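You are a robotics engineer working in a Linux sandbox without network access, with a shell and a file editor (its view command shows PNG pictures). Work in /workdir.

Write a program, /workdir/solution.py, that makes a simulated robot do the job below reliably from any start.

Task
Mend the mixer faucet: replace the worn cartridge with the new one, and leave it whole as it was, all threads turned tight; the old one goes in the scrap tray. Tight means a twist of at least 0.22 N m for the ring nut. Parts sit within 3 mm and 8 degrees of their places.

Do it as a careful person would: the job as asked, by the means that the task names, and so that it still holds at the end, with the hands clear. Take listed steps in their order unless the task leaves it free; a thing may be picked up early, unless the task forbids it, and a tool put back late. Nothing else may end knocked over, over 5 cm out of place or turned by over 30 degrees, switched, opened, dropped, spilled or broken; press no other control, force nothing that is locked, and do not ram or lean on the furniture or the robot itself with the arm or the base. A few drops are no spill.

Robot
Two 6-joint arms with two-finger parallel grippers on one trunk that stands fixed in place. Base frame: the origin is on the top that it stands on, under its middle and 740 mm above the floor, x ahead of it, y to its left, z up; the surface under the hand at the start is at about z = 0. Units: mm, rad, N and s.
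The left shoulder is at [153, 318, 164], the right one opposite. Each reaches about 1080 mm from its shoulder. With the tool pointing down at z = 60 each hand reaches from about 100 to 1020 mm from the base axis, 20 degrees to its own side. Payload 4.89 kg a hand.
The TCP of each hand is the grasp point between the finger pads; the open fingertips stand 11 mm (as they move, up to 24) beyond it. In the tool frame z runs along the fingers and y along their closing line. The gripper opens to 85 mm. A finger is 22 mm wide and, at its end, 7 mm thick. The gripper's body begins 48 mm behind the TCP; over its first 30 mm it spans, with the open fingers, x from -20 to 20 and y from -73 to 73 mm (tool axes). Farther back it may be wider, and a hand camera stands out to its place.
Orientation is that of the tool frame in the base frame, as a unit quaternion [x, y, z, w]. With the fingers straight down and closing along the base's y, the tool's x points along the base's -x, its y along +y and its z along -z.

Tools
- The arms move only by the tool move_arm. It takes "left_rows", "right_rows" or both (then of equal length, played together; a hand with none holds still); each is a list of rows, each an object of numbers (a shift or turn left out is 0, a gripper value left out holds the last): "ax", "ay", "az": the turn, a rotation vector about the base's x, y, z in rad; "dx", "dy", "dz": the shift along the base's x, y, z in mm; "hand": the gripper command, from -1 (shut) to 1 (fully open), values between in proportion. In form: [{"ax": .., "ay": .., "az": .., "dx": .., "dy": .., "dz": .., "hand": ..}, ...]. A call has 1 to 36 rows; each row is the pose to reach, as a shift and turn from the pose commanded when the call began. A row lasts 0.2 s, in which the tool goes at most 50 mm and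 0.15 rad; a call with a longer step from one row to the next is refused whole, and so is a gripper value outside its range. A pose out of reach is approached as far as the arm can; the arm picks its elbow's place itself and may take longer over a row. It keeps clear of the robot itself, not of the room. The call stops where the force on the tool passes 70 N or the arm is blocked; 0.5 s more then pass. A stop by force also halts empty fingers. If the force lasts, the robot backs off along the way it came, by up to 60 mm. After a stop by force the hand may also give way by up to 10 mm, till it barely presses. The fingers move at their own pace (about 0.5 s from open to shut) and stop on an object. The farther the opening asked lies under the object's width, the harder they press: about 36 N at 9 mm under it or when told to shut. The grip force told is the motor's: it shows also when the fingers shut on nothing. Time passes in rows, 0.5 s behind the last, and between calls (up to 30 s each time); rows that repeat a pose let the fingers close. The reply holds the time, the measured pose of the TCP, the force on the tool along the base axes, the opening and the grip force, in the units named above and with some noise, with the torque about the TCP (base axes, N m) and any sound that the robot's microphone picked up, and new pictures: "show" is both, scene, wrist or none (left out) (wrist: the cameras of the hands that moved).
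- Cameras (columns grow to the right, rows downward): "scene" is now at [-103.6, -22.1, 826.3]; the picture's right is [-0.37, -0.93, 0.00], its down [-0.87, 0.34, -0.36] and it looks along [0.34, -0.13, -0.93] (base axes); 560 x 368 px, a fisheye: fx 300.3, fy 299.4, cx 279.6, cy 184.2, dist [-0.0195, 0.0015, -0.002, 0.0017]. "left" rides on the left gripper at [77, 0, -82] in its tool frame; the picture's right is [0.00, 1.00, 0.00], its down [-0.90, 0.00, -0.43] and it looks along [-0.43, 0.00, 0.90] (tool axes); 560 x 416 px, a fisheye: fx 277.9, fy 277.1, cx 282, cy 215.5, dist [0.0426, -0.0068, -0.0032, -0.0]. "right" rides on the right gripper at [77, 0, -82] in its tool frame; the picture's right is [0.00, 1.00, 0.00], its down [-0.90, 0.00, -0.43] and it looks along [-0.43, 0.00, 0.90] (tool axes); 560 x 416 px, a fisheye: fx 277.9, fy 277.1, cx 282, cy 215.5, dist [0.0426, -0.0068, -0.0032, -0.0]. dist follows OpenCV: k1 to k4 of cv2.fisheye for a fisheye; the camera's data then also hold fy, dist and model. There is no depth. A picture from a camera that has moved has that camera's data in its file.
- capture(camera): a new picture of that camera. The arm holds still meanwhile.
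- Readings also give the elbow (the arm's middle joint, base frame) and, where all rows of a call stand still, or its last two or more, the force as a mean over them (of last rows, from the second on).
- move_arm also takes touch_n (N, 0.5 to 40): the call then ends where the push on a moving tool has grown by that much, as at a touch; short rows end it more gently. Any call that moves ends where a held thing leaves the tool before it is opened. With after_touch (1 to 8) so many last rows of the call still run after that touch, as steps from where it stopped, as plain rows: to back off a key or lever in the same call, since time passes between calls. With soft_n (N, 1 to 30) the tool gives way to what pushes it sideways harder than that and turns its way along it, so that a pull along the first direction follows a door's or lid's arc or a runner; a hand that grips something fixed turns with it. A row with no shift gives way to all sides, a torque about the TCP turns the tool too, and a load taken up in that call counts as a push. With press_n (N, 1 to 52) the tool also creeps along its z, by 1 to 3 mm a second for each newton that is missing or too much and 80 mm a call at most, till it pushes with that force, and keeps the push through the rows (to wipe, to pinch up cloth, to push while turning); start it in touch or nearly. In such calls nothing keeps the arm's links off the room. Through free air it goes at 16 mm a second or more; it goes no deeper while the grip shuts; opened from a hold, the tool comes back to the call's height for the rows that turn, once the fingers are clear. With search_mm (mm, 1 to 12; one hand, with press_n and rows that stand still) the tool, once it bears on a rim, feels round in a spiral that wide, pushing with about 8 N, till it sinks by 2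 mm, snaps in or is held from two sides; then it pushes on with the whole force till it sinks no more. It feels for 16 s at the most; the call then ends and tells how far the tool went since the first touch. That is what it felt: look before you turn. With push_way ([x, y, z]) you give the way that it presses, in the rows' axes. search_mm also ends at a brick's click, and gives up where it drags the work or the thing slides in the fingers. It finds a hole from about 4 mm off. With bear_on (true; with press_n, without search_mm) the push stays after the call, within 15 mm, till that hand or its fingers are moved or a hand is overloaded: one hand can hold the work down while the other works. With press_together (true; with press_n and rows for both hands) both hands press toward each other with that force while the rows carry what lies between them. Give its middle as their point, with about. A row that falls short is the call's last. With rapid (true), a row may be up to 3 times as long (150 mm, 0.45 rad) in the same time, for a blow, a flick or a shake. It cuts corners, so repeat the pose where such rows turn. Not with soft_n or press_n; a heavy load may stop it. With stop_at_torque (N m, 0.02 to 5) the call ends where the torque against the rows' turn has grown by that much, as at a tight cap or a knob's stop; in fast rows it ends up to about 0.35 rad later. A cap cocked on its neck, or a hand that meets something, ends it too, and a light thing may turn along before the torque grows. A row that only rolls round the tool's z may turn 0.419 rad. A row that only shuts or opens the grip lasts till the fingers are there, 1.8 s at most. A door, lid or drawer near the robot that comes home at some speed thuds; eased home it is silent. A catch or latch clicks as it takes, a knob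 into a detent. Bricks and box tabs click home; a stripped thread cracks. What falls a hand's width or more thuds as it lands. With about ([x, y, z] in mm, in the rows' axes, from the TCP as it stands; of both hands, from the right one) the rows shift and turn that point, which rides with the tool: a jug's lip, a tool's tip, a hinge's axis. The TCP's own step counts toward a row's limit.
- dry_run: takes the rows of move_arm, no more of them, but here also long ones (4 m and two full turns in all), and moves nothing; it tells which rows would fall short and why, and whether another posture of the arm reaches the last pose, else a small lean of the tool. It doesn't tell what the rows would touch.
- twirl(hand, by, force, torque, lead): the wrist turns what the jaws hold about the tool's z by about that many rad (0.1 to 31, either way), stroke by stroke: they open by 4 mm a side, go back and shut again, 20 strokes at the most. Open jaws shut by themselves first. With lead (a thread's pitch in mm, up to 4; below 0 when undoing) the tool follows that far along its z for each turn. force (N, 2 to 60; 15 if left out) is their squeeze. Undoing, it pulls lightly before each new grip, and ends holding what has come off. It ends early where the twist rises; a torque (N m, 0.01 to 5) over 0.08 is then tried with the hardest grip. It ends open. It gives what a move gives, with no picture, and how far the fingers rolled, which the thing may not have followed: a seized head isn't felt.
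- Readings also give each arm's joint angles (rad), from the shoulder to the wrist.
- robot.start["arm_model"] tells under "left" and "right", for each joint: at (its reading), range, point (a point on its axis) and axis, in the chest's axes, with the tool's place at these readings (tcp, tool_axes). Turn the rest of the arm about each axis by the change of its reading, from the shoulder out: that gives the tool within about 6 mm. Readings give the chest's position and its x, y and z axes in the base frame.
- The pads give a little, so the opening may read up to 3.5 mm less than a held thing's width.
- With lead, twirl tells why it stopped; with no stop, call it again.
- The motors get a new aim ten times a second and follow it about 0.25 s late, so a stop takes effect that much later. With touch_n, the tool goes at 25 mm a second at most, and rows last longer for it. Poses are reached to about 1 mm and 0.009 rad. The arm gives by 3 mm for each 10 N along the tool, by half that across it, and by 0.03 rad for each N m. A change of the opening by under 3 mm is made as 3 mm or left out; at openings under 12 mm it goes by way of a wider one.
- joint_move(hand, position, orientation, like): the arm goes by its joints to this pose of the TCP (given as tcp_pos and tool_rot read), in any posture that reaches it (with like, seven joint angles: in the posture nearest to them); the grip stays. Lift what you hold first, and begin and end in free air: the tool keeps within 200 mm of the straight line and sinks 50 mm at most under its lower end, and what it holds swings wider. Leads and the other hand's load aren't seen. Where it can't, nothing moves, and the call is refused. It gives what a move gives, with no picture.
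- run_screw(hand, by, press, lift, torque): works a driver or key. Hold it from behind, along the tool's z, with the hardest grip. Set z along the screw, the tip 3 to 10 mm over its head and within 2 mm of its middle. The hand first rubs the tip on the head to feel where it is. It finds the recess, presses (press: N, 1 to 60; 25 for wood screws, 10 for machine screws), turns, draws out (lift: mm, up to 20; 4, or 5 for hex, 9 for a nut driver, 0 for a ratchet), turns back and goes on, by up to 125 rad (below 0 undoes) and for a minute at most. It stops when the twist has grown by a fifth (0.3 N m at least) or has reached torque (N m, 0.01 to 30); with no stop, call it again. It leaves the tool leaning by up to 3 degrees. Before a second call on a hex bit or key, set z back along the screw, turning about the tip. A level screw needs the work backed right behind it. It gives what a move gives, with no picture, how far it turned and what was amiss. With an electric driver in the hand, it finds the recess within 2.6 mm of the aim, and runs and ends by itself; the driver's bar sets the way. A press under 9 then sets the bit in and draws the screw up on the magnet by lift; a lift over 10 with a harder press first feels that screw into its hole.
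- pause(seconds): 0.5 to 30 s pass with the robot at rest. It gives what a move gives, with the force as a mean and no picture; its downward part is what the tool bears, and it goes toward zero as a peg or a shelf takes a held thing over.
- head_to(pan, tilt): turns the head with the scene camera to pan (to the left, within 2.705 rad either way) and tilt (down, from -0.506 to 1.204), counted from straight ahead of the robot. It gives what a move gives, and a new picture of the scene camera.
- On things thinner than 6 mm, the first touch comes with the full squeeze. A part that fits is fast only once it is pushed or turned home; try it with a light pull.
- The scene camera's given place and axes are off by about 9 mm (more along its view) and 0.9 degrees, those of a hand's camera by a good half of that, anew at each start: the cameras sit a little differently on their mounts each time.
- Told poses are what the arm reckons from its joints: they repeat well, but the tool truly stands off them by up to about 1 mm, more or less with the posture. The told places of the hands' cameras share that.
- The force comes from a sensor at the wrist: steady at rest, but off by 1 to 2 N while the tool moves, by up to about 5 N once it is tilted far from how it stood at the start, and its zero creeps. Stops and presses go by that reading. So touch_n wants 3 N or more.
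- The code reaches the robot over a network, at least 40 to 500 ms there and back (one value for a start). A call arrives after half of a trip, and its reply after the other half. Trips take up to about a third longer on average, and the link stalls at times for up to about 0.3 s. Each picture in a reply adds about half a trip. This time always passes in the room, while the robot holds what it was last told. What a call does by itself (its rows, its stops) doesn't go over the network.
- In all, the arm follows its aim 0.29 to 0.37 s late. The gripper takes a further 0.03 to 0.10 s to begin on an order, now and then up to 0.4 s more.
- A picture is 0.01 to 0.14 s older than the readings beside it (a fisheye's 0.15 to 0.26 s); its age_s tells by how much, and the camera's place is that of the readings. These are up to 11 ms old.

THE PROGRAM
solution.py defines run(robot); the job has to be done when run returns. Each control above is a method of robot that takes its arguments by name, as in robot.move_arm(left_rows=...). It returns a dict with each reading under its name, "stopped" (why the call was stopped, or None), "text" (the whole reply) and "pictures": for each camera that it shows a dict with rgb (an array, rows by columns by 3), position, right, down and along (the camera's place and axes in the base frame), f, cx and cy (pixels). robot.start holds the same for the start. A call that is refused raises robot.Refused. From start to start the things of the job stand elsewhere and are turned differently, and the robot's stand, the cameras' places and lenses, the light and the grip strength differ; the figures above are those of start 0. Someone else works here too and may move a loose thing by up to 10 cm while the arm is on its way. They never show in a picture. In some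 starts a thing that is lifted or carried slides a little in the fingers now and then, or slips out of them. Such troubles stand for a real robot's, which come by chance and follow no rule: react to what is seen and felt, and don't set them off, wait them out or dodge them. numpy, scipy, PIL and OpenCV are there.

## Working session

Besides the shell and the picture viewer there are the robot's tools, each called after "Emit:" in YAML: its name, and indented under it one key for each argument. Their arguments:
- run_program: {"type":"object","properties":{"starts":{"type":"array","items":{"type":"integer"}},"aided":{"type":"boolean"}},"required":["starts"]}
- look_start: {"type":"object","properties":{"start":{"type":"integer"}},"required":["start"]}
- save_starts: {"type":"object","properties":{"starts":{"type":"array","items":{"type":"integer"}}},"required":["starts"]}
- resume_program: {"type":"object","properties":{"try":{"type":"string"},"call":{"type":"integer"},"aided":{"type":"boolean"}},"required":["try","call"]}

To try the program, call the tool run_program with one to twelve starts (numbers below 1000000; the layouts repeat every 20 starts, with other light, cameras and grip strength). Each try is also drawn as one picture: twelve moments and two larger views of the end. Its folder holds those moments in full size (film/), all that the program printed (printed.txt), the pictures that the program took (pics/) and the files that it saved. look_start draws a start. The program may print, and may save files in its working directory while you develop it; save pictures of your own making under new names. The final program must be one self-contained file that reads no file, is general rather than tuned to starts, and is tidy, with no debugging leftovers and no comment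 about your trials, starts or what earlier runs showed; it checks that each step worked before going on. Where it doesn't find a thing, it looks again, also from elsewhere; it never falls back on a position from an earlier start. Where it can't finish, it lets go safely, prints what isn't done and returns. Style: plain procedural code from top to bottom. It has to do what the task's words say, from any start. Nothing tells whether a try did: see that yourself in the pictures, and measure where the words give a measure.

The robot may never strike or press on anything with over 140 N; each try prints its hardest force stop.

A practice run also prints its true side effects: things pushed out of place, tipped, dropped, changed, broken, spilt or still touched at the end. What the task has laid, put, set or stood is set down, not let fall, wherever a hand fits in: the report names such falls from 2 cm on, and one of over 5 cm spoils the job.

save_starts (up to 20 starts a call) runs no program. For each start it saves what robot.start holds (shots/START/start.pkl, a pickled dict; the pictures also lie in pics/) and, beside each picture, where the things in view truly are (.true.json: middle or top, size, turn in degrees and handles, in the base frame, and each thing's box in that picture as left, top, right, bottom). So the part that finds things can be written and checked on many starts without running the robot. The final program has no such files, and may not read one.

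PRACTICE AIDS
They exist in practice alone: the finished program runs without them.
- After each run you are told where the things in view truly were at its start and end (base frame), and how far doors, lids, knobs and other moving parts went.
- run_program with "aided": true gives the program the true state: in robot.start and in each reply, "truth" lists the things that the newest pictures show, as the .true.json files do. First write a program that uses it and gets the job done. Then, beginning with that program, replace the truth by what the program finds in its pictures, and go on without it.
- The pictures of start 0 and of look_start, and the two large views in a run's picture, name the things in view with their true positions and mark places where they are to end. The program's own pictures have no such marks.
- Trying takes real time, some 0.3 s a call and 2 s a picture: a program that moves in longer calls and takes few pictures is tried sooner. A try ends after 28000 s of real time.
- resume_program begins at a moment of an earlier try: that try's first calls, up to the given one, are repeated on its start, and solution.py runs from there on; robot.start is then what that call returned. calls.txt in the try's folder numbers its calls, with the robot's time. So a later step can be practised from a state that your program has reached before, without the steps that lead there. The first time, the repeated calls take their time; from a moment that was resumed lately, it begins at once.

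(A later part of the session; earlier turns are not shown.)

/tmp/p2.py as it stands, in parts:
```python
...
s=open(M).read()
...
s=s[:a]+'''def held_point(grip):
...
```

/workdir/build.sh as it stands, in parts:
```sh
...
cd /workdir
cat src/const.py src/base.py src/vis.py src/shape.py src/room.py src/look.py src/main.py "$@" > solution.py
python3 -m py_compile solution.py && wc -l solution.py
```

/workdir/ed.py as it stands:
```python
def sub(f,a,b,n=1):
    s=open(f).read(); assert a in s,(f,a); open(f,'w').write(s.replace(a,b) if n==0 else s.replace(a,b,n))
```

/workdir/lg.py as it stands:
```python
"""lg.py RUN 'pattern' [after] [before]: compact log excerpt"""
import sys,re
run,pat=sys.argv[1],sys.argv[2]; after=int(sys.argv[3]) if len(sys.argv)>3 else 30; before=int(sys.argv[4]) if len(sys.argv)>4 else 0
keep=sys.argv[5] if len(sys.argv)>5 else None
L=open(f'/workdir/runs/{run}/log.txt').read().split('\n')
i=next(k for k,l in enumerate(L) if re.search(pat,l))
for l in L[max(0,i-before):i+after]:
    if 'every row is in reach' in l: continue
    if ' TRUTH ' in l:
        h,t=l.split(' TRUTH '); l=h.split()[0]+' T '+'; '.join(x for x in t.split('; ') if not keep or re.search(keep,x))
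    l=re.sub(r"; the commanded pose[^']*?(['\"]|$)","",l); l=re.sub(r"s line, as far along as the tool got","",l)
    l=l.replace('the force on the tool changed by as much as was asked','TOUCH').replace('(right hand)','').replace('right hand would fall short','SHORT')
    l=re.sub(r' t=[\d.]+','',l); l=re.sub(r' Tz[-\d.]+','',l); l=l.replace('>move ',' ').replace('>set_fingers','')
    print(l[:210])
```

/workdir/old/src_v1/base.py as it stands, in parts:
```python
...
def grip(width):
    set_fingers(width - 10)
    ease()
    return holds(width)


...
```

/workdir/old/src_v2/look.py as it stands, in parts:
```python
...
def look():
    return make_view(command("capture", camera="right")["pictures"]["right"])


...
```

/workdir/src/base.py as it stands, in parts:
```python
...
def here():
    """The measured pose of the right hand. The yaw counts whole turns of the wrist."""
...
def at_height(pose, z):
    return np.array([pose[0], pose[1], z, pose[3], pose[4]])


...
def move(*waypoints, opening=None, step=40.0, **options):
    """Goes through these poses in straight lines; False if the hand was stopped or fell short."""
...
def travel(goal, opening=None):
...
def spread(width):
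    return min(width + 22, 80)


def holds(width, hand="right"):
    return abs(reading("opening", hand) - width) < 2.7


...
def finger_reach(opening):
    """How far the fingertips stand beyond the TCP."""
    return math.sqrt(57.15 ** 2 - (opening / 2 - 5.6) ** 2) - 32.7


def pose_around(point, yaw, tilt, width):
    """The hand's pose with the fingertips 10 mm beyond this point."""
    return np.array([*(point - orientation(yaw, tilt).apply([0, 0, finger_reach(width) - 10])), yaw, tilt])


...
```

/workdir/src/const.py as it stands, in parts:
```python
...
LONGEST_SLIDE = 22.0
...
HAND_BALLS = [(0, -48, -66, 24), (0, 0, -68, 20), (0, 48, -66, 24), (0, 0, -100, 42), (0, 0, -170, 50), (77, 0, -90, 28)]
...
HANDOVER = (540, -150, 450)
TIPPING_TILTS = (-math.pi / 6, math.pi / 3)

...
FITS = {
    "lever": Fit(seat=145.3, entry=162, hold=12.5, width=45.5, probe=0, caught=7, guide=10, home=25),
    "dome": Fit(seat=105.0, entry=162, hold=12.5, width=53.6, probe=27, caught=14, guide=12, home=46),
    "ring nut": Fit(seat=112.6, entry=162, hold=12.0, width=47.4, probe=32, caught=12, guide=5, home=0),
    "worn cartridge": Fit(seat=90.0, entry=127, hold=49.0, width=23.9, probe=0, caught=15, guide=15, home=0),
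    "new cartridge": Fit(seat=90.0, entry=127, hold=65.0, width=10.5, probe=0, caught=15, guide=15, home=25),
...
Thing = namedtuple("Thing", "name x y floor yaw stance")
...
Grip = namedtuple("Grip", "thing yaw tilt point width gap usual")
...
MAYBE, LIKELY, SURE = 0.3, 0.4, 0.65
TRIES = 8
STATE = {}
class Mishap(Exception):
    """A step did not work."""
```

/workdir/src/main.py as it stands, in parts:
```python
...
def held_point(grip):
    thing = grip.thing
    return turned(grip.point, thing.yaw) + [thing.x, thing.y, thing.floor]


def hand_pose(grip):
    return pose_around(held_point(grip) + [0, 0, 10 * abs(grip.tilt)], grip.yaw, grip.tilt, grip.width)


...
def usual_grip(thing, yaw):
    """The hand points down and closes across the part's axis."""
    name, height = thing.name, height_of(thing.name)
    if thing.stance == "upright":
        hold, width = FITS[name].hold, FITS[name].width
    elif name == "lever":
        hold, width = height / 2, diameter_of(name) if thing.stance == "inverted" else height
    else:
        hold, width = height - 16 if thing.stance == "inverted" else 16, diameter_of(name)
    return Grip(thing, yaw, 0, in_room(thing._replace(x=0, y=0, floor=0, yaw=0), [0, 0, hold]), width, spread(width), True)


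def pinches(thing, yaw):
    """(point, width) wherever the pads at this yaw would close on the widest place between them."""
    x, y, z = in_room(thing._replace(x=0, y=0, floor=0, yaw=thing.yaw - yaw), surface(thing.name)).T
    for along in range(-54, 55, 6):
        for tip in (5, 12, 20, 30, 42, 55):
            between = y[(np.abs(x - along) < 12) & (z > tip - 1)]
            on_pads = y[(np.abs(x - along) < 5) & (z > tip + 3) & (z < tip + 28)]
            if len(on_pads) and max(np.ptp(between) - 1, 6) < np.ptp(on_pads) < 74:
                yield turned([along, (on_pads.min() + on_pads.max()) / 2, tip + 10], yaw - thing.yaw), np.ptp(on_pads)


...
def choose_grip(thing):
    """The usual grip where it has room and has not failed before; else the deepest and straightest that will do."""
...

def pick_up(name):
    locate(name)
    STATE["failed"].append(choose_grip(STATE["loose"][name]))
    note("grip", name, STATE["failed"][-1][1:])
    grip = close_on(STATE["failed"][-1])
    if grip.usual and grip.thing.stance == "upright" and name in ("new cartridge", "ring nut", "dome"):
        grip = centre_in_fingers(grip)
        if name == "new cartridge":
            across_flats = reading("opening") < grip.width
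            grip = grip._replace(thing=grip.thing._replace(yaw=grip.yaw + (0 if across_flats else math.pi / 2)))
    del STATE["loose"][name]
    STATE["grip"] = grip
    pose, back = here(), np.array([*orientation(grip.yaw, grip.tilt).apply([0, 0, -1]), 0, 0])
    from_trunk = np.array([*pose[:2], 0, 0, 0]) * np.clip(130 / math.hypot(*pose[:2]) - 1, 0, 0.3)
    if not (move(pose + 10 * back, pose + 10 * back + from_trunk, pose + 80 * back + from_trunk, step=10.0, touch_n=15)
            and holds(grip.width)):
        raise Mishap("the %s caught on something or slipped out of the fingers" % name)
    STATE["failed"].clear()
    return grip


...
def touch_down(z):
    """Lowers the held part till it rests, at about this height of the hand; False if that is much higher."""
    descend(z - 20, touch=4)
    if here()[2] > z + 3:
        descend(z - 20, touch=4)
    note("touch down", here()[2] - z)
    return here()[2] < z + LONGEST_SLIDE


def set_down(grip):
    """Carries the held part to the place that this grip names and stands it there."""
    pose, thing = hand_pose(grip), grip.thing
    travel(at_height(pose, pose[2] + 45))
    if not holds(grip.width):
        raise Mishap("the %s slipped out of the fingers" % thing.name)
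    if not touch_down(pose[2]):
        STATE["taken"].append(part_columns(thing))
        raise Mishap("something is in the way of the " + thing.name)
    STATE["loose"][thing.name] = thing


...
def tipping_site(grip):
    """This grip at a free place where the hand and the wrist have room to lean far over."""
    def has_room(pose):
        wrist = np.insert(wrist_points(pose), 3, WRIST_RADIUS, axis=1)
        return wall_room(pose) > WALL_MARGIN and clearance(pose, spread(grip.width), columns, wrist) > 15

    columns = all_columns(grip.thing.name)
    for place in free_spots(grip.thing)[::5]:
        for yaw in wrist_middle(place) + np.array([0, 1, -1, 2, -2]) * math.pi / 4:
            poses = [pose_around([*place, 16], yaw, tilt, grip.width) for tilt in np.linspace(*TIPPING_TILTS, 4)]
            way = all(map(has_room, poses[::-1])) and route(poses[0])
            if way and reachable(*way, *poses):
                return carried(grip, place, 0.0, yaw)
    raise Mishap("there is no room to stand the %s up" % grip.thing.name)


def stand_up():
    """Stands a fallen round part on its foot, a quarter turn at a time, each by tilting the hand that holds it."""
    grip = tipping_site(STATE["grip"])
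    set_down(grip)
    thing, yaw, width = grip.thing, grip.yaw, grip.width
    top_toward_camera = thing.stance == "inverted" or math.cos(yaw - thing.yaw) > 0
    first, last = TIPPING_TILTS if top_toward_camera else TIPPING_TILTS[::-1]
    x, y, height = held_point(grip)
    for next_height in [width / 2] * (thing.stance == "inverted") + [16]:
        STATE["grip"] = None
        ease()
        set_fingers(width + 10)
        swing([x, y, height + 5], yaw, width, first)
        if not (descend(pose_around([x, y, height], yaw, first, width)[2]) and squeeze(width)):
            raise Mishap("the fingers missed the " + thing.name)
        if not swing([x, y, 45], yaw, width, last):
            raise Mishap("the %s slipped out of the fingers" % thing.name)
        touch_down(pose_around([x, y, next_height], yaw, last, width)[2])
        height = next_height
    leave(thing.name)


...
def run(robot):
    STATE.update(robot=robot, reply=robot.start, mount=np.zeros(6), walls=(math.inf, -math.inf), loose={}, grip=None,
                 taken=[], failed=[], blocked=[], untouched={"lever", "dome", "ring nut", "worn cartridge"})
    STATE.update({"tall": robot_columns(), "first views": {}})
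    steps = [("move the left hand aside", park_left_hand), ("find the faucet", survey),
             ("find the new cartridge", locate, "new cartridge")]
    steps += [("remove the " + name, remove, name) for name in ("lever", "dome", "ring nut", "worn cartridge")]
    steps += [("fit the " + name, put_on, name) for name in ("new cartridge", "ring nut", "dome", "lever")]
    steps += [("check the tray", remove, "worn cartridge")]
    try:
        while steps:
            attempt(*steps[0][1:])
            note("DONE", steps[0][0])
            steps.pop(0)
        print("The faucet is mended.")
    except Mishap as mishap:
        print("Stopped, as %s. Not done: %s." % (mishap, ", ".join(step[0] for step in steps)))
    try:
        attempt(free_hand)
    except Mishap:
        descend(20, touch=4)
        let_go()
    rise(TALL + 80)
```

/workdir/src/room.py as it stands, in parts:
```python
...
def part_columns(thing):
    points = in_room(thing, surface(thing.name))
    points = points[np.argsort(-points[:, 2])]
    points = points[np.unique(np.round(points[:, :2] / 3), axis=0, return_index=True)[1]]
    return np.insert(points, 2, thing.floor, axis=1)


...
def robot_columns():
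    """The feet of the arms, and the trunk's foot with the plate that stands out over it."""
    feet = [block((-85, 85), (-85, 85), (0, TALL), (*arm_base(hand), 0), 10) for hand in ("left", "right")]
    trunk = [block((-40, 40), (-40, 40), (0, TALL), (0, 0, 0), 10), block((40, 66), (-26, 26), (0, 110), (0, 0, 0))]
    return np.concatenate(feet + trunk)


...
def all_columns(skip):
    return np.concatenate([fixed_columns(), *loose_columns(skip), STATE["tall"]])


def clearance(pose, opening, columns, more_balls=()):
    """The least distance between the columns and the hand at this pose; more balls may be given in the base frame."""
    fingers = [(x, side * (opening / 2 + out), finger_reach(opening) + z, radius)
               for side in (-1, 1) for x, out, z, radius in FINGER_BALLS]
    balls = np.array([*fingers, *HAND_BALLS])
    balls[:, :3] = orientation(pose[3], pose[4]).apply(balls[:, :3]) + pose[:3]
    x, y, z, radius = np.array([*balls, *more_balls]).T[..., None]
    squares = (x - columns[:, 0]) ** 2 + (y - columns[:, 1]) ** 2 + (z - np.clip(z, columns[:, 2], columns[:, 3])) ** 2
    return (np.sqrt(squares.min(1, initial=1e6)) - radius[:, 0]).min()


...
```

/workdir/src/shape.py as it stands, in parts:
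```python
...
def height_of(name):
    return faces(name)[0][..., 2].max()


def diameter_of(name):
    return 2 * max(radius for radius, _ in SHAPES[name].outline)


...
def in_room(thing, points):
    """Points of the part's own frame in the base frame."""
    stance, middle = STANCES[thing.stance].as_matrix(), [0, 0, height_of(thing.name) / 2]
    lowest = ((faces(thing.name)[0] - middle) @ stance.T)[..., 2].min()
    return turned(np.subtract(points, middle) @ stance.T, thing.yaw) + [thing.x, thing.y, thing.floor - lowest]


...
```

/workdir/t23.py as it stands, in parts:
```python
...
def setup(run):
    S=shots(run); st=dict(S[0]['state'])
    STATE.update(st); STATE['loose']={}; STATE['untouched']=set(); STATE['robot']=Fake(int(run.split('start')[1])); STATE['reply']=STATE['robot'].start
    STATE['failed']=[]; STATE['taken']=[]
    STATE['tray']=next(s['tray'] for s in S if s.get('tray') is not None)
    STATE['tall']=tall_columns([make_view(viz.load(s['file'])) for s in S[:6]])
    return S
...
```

View /workdir/tmp/m.png

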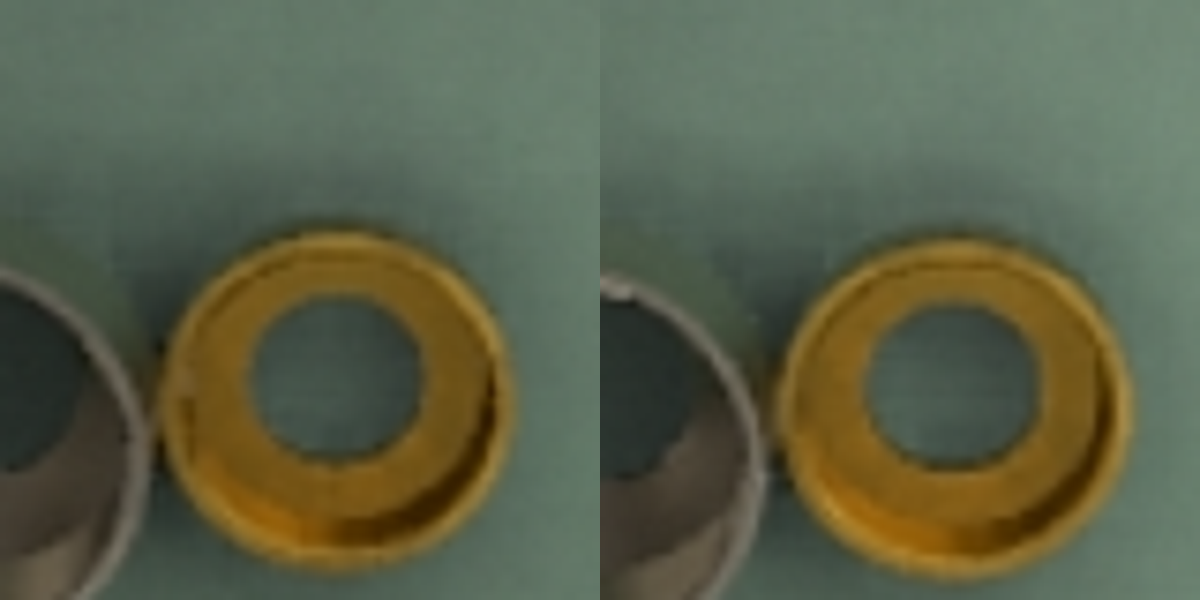

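```bash
cd /workdir; F='dry_run\|reachable\|look_from\|feel_top\|let_go\|free_hand'; python3 lg.py 023_start57 'MISHAP the fingers missed the lever' 75 12 'leve' | grep -v "$F" | cut -c1-170 | head -40; echo; python3 lg.py 023_start55 'MISHAP the fingers missed the new' 140 12 'newcart' | grep -v "$F" | grep -v 'candidate\| T ' | cut -c1-150 | head -48
```

```text
422 T faucleve [414.0, 139.0, 13.0] -89.0/0
## sight lever [[0.90 451.19 140.29 0.00 0.01 upright]]
## grip lever [0.01 0 [0.00 0.00 12.50] 45.50 67.50 True]
425 close_on>travel>travel [450.3, 140.0, 199.4] y0.6 t0.1 F[-0.4, 0.8, 1.0] op67.2 
426 fetch>pick_up>close_on [452.1, 140.7, 24.4] y0.6 t0.1 F[-0.5, -0.4, 0.8] op67.2 
427 pick_up>close_on>squeeze [452.1, 140.8, 24.4] y0.6 t-0.2 F[-0.2, -0.3, 0.8] op35.2 
428 fetch>pick_up>close_on [452.1, 140.8, 24.3] y0.6 t-0.2 F[-0.1, 0.0, 1.2] op67.2 
429 fetch>pick_up>close_on [450.8, 140.1, 104.8] y0.6 t-0.3 F[-0.1, 0.4, 0.1] op67.2 
## MISHAP the fingers missed the lever
434 T faucleve [447.0, 215.0, 13.0] -103.0/0
## sight lever [[0.92 482.78 206.51 0.00 -0.24 upright] [0.92 482.78 206.51 0.00 -0.24 upright]]
## grip lever [-0.24 0.35 [6.00 0.02 15.00] 45.51 67.51 False]
437 close_on>travel>travel [518.9, 197.5, 200.5] y-13.5 t20.1 F[0.5, 0.2, 1.0] op67.2 
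438 fetch>pick_up>close_on [502.8, 202.1, 57.7] y-13.5 t20.1 F[-0.5, -0.1, 0.7] op67.2 
439 fetch>pick_up>close_on [492.7, 203.9, 29.9] y-14.0 t20.1 F[0.1, 0.0, 1.3] op67.2 
440 pick_up>close_on>squeeze [492.8, 203.8, 30.0] y-14.0 t19.9 F[0.5, -1.4, 3.3] op46.0 
441 close_on>squeeze>ease>nudge [492.6, 203.9, 30.5] y-14.0 t19.9 F[0.0, 0.1, 1.7] op46.0 
442 pick_up>close_on>squeeze [492.7, 203.9, 30.6] y-14.0 t19.9 F[0.2, 0.0, 1.6] op46.0 
443 put_on>fetch>pick_up [504.8, 200.5, 65.6] y-14.0 t20.1 F[0.5, -0.7, 0.6] op35.2 ['stopped in row 4 : the held thing left the tool]
## MISHAP the lever caught on something or slipped out of the fingers
## top lever -7.87
453 T faucleve [460.0, 210.0, 13.0] -99.0/0
457 T faucleve [460.0, 210.0, 13.0] -99.0/0
## candidate lever 0.90 [496.00 203.50 0.00 -0.19 inverted]
461 T faucleve [460.0, 210.0, 13.0] -99.0/0
## sight lever [[0.92 496.86 203.67 0.00 -0.17 upright]]
465 T faucleve [460.0, 210.0, 13.0] -99.0/0
## sight lever [[0.92 497.04 203.42 0.00 -0.17 upright]]
## grip lever [2.97 -0.35 [6.00 0.02 15.00] 45.51 67.51 False]
## MISHAP the arm does not reach there
471 T faucleve [460.0, 210.0, 13.0] -99.0/0
## sight lever [[0.92 497.05 203.63 0.00 -0.17 upright]]
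## grip lever [2.97 -0.35 [6.00 0.02 15.00] 45.51 67.51 False]
## MISHAP the arm does not reach there
477 T faucleve [460.0, 210.0, 13.0] -99.0/0
## sight lever [[0.92 497.03 203.37 0.00 -0.17 upright]]
## grip lever [2.97 0.35 [-36.00 -0.00 15.00] 22.40 44.40 False]
480 close_on>travel>travel [430.0, 215.1, 199.8] y170.6 t19.7 F[0.1, 0.4, 0.2] op44.8 
481 fetch>pick_up>close_on [456.9, 210.2, 31.8] y170.6 t20.1 F[-0.3, 0.3, 0.8] op44.8 
482 pick_up>close_on>squeeze [456.8, 210.2, 32.1] y170.6 t20.1 F[-0.5, 0.0, 2.1] op25.2 

## sight new cartridge [[0.77 469.00 -22.50 0.00 2.76 lying]]
## grip new cartridge [-0.38 0 [-36.00 -0.00 30.00] 9.00 31.00 False]
251 close_on>travel>travel [502.7, -35.2, 200.0] y-21.3 t0.0 F[0.2, 0.1, 0.8] op31.2 
252 fetch>pick_up>close_on [502.4, -35.9, 44.4] y-21.6 t-0.0 F[0.5, 0.6, 0.8] op31.2 
253 pick_up>close_on>squeeze [502.4, -35.9, 44.4] y-21.6 t-0.0 F[0.6, 0.6, 0.8] op0.0 
254 fetch>pick_up>close_on [502.3, -36.0, 44.3] y-21.6 t-0.0 F[0.7, 0.4, 0.4] op30.7 
255 fetch>pick_up>close_on [502.3, -35.9, 124.4] y-21.6 t0.2 F[0.2, -0.7, -0.1] op30.7 
## MISHAP the fingers missed the new cartridge
## sight new cartridge [[0.77 469.00 -22.50 0.00 2.79 lying]]
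## grip new cartridge [1.22 0 [0.00 6.00 30.00] 72.00 80 False]
263 close_on>travel>travel [467.0, -28.1, 199.5] y70.0 t-0.1 F[-0.2, -0.1, 0.0] op80.0 
264 fetch>pick_up>close_on [467.2, -27.9, 35.8] y70.0 t-0.1 F[0.3, -0.2, 0.5] op80.0 
265 pick_up>close_on>squeeze [467.4, -27.7, 36.3] y70.1 t0.4 F[0.2, 0.3, 1.9] op71.5 
266 pick_up>close_on>squeeze [467.3, -27.8, 36.3] y70.1 t0.4 F[0.2, 0.4, 1.8] op71.5 
267 put_on>fetch>pick_up [467.0, -28.3, 115.8] y70.0 t0.6 F[-0.4, -0.2, -0.3] op71.5 
270 set_down>travel>travel [310.7, -147.8, 234.9] y67.6 t-0.6 F[0.0, -0.5, -0.3] op62.1 ['heard: thud', 'stopped in row 9 : the held thing left the to
## MISHAP the hand was stopped on its way, or lost what it held
## top new cartridge -7.87
## sight new cartridge [[0.84 440.00 -163.00 0.00 -0.95 lying]]
## sight new cartridge [[0.84 440.00 -163.00 0.00 -0.94 lying]]
## grip new cartridge [-0.94 0 [20.00 0.00 17.50] 35.00 57.00 True]
294 close_on>travel>travel [451.4, -179.8, 200.6] y-54.0 t-0.3 F[0.0, -0.1, 0.4] op57.3 
295 fetch>pick_up>close_on [452.4, -179.0, 30.1] y-54.0 t0.1 F[0.5, 0.1, 0.3] op57.3 
296 pick_up>close_on>squeeze [452.4, -179.0, 30.2] y-54.0 t0.1 F[0.0, 0.2, 0.3] op34.4 
297 put_on>fetch>pick_up [451.6, -179.1, 104.3] y-54.0 t0.1 F[-0.8, 0.3, 0.9] op23.2 ['heard: thud', 'stopped in row 8 : the held thing left the tool]
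## MISHAP the new cartridge caught on something or slipped out of the fingers
## top new cartridge -7.47
## sight new cartridge [[0.83 451.00 -175.00 0.00 -0.86 lying]]
## sight new cartridge [[0.82 451.00 -175.00 0.00 -0.84 lying]]
## grip new cartridge [-0.84 0 [20.00 0.00 17.50] 35.00 57.00 True]
322 close_on>travel>travel [464.2, -189.5, 199.9] y-48.0 t0.0 F[-0.3, 0.4, 0.1] op57.3 
323 fetch>pick_up>close_on [464.6, -189.8, 30.9] y-48.0 t-0.1 F[-0.2, 0.5, 0.0] op57.3 
324 pick_up>close_on>squeeze [464.6, -189.8, 31.0] y-48.0 t-0.1 F[0.0, 0.7, -0.1] op34.4 
325 put_on>fetch>pick_up [464.2, -190.1, 111.2] y-48.0 t0.0 F[-0.2, 0.3, 0.4] op25.6 ['stopped in row 9 : the held thing left the tool]
## MISHAP the new cartridge caught on something or slipped out of the fingers
## top new cartridge -7.97
## sight new cartridge [[0.86 424.00 -197.00 0.00 -1.04 lying]]
## sight new cartridge [[0.86 423.50 -197.00 0.00 -1.05 lying]]
## grip new cartridge [-1.05 0 [20.00 0.00 17.50] 35.00 57.00 True]
350 close_on>travel>travel [432.5, -214.4, 200.8] y-59.8 t-0.1 F[-0.1, -0.2, 0.2] op57.3 
351 fetch>pick_up>close_on [433.9, -213.6, 30.5] y-60.2 t-0.1 F[-0.1, 0.1, 0.8] op57.3 
352 pick_up>close_on>squeeze [433.9, -213.7, 30.7] y-60.2 t-0.1 F[-0.3, -0.5, 1.0] op33.9 
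353 put_on>fetch>pick_up [434.0, -214.1, 110.4] y-60.2 t-0.1 F[0.2, 0.4, -0.4] op33.9 
357 set_down>travel>travel [385.6, -195.8, 235.2] y-53.5 t-0.0 F[0.3, -0.4, -0.3] op22.7 ['heard: thud', 'stopped in row 8 : the held thing left the t
## MISHAP the hand was stopped on its way, or lost what it held
## top new cartridge -8.37
```

```bash
cd /workdir; python3 - <<'EOF'
from ed import sub
c,b,v,r,l,m='src/const.py','src/base.py','src/vis.py','src/room.py','src/look.py','src/main.py'
sub(c,'TRIES = 8','TRIES = 12')
sub(r,'''    """The least distance between the columns and the hand at this pose; more balls may be given in the base frame."""''',
'''    """The least distance from the columns to the hand, to the gap between its fingertips and to any more balls."""''')
sub(r,'''    balls = np.array([*fingers, *HAND_BALLS])
''','''    gap = [(x, y, finger_reach(opening) - 4, 4) for x in (-6, 6) for y in np.linspace(-opening / 2, opening / 2, 9)]
    balls = np.array([*fingers, *gap, *HAND_BALLS])
''')
sub(m,'''    """The hand points down and closes across the part's axis."""
    name, height = thing.name, height_of(thing.name)
    if thing.stance == "upright":
        hold, width = FITS[name].hold, FITS[name].width
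    elif name == "lever":
        hold, width = height / 2, diameter_of(name) if thing.stance == "inverted" else height
    else:
        hold, width = height - 16 if thing.stance == "inverted" else 16, diameter_of(name)
    return Grip(thing, yaw, 0, in_room(thing._replace(x=0, y=0, floor=0, yaw=0), [0, 0, hold]), width, spread(width), True)
''','''    """The hand points down and closes across the part's axis; it takes a fallen part deep in its fingers."""
    name, on_side = thing.name, thing.stance in ("left side", "right side")
    if thing.stance == "upright":
        point, width = np.array([0, 0, FITS[name].hold]), FITS[name].width
    else:
        point = in_room(thing._replace(x=0, y=0, floor=0, yaw=0), [0, 0, height_of(name) / 2 if on_side else TIPPING_HEIGHT])
        point[2], width = max(12.5, point[2] - 10), height_of(name) if on_side else diameter_of(name)
    return Grip(thing, yaw, 0, point, width, spread(width), True)
''')
sub(c,'''TIPPING_TILTS =''','''TIPPING_HEIGHT = 16.0
TIPPING_TILTS =''')
sub(m,'pose_around([*place, 16], yaw, tilt, grip.width)','pose_around([*place, TIPPING_HEIGHT], yaw, tilt, grip.width)')
sub(m,'''    x, y, height = held_point(grip)
    for next_height in [width / 2] * (thing.stance == "inverted") + [16]:
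''','''    x, y, _ = held_point(grip)
    heights = [TIPPING_HEIGHT] * (thing.stance == "inverted") + [width / 2, TIPPING_HEIGHT]
    for height, next_height in zip(heights, heights[1:]):
''')
sub(m,'''        height = next_height
''','')
sub(m,'for tip in (5, 12, 20, 30, 42, 55):','for tip in (4, 11, 20, 30, 42, 55):')
sub(m,'(z > tip + 3)','(z > tip + 5)')
sub(m,'''def pick_up(name):''','''def way_out(grip):
    """The level shift that takes a part out from under anything that stands over it."""
    thing, pose = grip.thing, here() + (0, 0, 12, 0, 0)
    columns, own = all_columns(thing.name), part_columns(thing)[:, :2]
    if cKDTree(columns[columns[:, 3] > 50, :2]).query(own)[0].min() > 15:
        return np.zeros(5)
    tree = cKDTree(columns[columns[:, 3] > thing.floor + 12, :2])
    shifts = [np.array([35 * math.cos(angle), 35 * math.sin(angle), 0, 0, 0]) for angle in np.arange(12) * math.pi / 6]
    return max(shifts, key=lambda shift: sum(min(tree.query(own + share * shift[:2])[0].min(),
                                                 clearance(pose + share * shift, grip.width, columns) + 5) for share in (0.5, 1)))


def pick_up(name):''')
sub(m,'''    from_trunk = np.array([*pose[:2], 0, 0, 0]) * np.clip(130 / math.hypot(*pose[:2]) - 1, 0, 0.3)
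    if not (move(pose + 10 * back, pose + 10 * back + from_trunk, pose + 80 * back + from_trunk, step=10.0, touch_n=15)
            and holds(grip.width)):
        raise Mishap("the %s caught on something or slipped out of the fingers" % name)
    STATE["failed"].clear()
''','''    aside = pose + way_out(grip)
    if not (move(pose + 12 * back, aside + 12 * back, aside + 80 * back, step=10.0, touch_n=15) and holds(grip.width)):
        raise Mishap("the %s caught on something or slipped out of the fingers" % name)
    if grip.usual:
        STATE["failed"].clear()
''')
sub(m,'''    """Lowers the held part till it rests, at about this height of the hand; False if that is much higher."""''',
'''    """Lowers the held part till it rests, at about this height of the hand; tells how much higher the hand is."""''')
sub(m,'''    return here()[2] < z + LONGEST_SLIDE
''','''    return here()[2] - z
''')
sub(m,'''    """Carries the held part to the place that this grip names and stands it there."""''',
'''    """Carries the held part to the place that this grip names and stands it there.

    If it rests much too high, something lies there; if it did so at the last place too, it hangs lower in the fingers.
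    """''')
sub(m,'''    travel(at_height(pose, pose[2] + 45))
''','''    travel(at_height(pose, pose[2] + 60))
''')
sub(m,'''    if not touch_down(pose[2]):
        STATE["taken"]''','''    before, STATE["rested at"] = STATE["rested at"], touch_down(pose[2])
    if STATE["rested at"] > LONGEST_SLIDE and abs(STATE["rested at"] - before) > 4:
        STATE["taken"]''')
sub(m,'''{"tall": robot_columns(), "first views": {}}''','''{"tall": robot_columns(), "first views": {}, "rested at": 0.0}''')
EOF
./build.sh src/dev.py; python3 t23.py 2>&1 | cut -c1-130 | head -12; cat > t29.py <<'EOF'
from t23 import *
import t23
for run in ('020_start60','020_start62','020_start67','020_start77','020_start78','018_start19','018_start1'):
    S=setup(run); STATE['walls']=(1000,-1000)
    th=next(Thing(*s['loose']['new cartridge']) for s in S if 'new cartridge' in s['loose']) if run!='020_start60' else Thing('new cartridge',98,8,0,-2.2,'upright')
    g=choose_grip(th); t23.here=lambda g=g: hand_pose(g)
    print(run,np.round(th[1:3]),way_out(g).round()); t23.here=here
for n,st in (('new cartridge','lying'),('ring nut','inverted'),('ring nut','lying'),('dome','inverted'),('dome','lying'),('dome','on its cone'),('lever','inverted'),('lever','left side')):
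    g=usual_grip(Thing(n,0,0,0,0,st),0); print(n,st,g.point.round(1),g.width)
EOF
python3 t29.py
```

```text
1480 solution.py
018_start0 [98.0, 8.0] yaw 51 tilt 0.35 pt [-6.  0. 65.] w 9.0 gap 31.0 usual False room 11.1 0.2s
018_start1 [95.0, -2.0] yaw 167 tilt 0.00 pt [ 0.  0. 65.] w 10.5 gap 32.5 usual True room 5.6 0.1s
018_start10 [254.0, -77.0] yaw -44 tilt 0.00 pt [ 0.  0. 65.] w 10.5 gap 32.5 usual True room 49.7 0.1s
018_start13 [101.0, 96.0] yaw -31 tilt 0.00 pt [ 0.  0. 65.] w 10.5 gap 32.5 usual True room 14.7 0.3s
018_start17 [54.0, 127.0] yaw -20 tilt 0.00 pt [ 0.  0. 65.] w 10.5 gap 32.5 usual True room 17.9 0.2s
018_start18 [154.0, -267.0] yaw -120 tilt 0.00 pt [ 0.  0. 65.] w 10.5 gap 32.5 usual True room 18.6 0.1s
018_start19 [64.0, -89.0] yaw 125 tilt 0.00 pt [ 0.  0. 65.] w 10.5 gap 32.5 usual True room 5.0 0.2s
018_start2 [84.0, -15.0] yaw 169 tilt -0.35 pt [ 0.  6. 65.] w 12.0 gap 34.0 usual False room 10.4 0.2s
018_start3 [107.0, -103.0] yaw 9 tilt 0.00 pt [ 0.  0. 65.] w 10.5 gap 32.5 usual True room 33.3 0.1s
018_start4 [194.0, 24.0] yaw -27 tilt 0.00 pt [ 0.  0. 65.] w 10.5 gap 32.5 usual True room 52.1 0.2s
018_start6 [130.0, -90.0] yaw -2 tilt 0.00 pt [ 0.  0. 65.] w 10.5 gap 32.5 usual True room 22.0 0.1s
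018_start7 [87.0, -36.0] yaw 155 tilt -0.35 pt [ 0.  0. 65.] w 12.0 gap 34.0 usual False room 12.4 0.2s
020_start60 [98  8] [0. 0. 0. 0. 0.]
020_start62 [ 82. -16.] [35.  0.  0.  0.  0.]
020_start67 [ 87. -37.] [35.  0.  0.  0.  0.]
020_start77 [ 54. 128.] [0. 0. 0. 0. 0.]
020_start78 [ 154. -268.] [0. 0. 0. 0. 0.]
018_start19 [ 64. -90.] [0. 0. 0. 0. 0.]
018_start1 [96. -3.] [35.  0.  0.  0.  0.]
new cartridge lying [20.   0.  12.5] 35.0
ring nut inverted [ 0.  -0.  12.5] 48
ring nut lying [-7.8  0.  14. ] 48
dome inverted [ 0.   0.  12.5] 54
dome lying [ 3.  0. 17.] 54
dome on its cone [ 2.5  0.  15.9] 54
lever inverted [ 0.  -0.  12.5] 46
lever left side [ 0.   0.  13.3] 24.7
```

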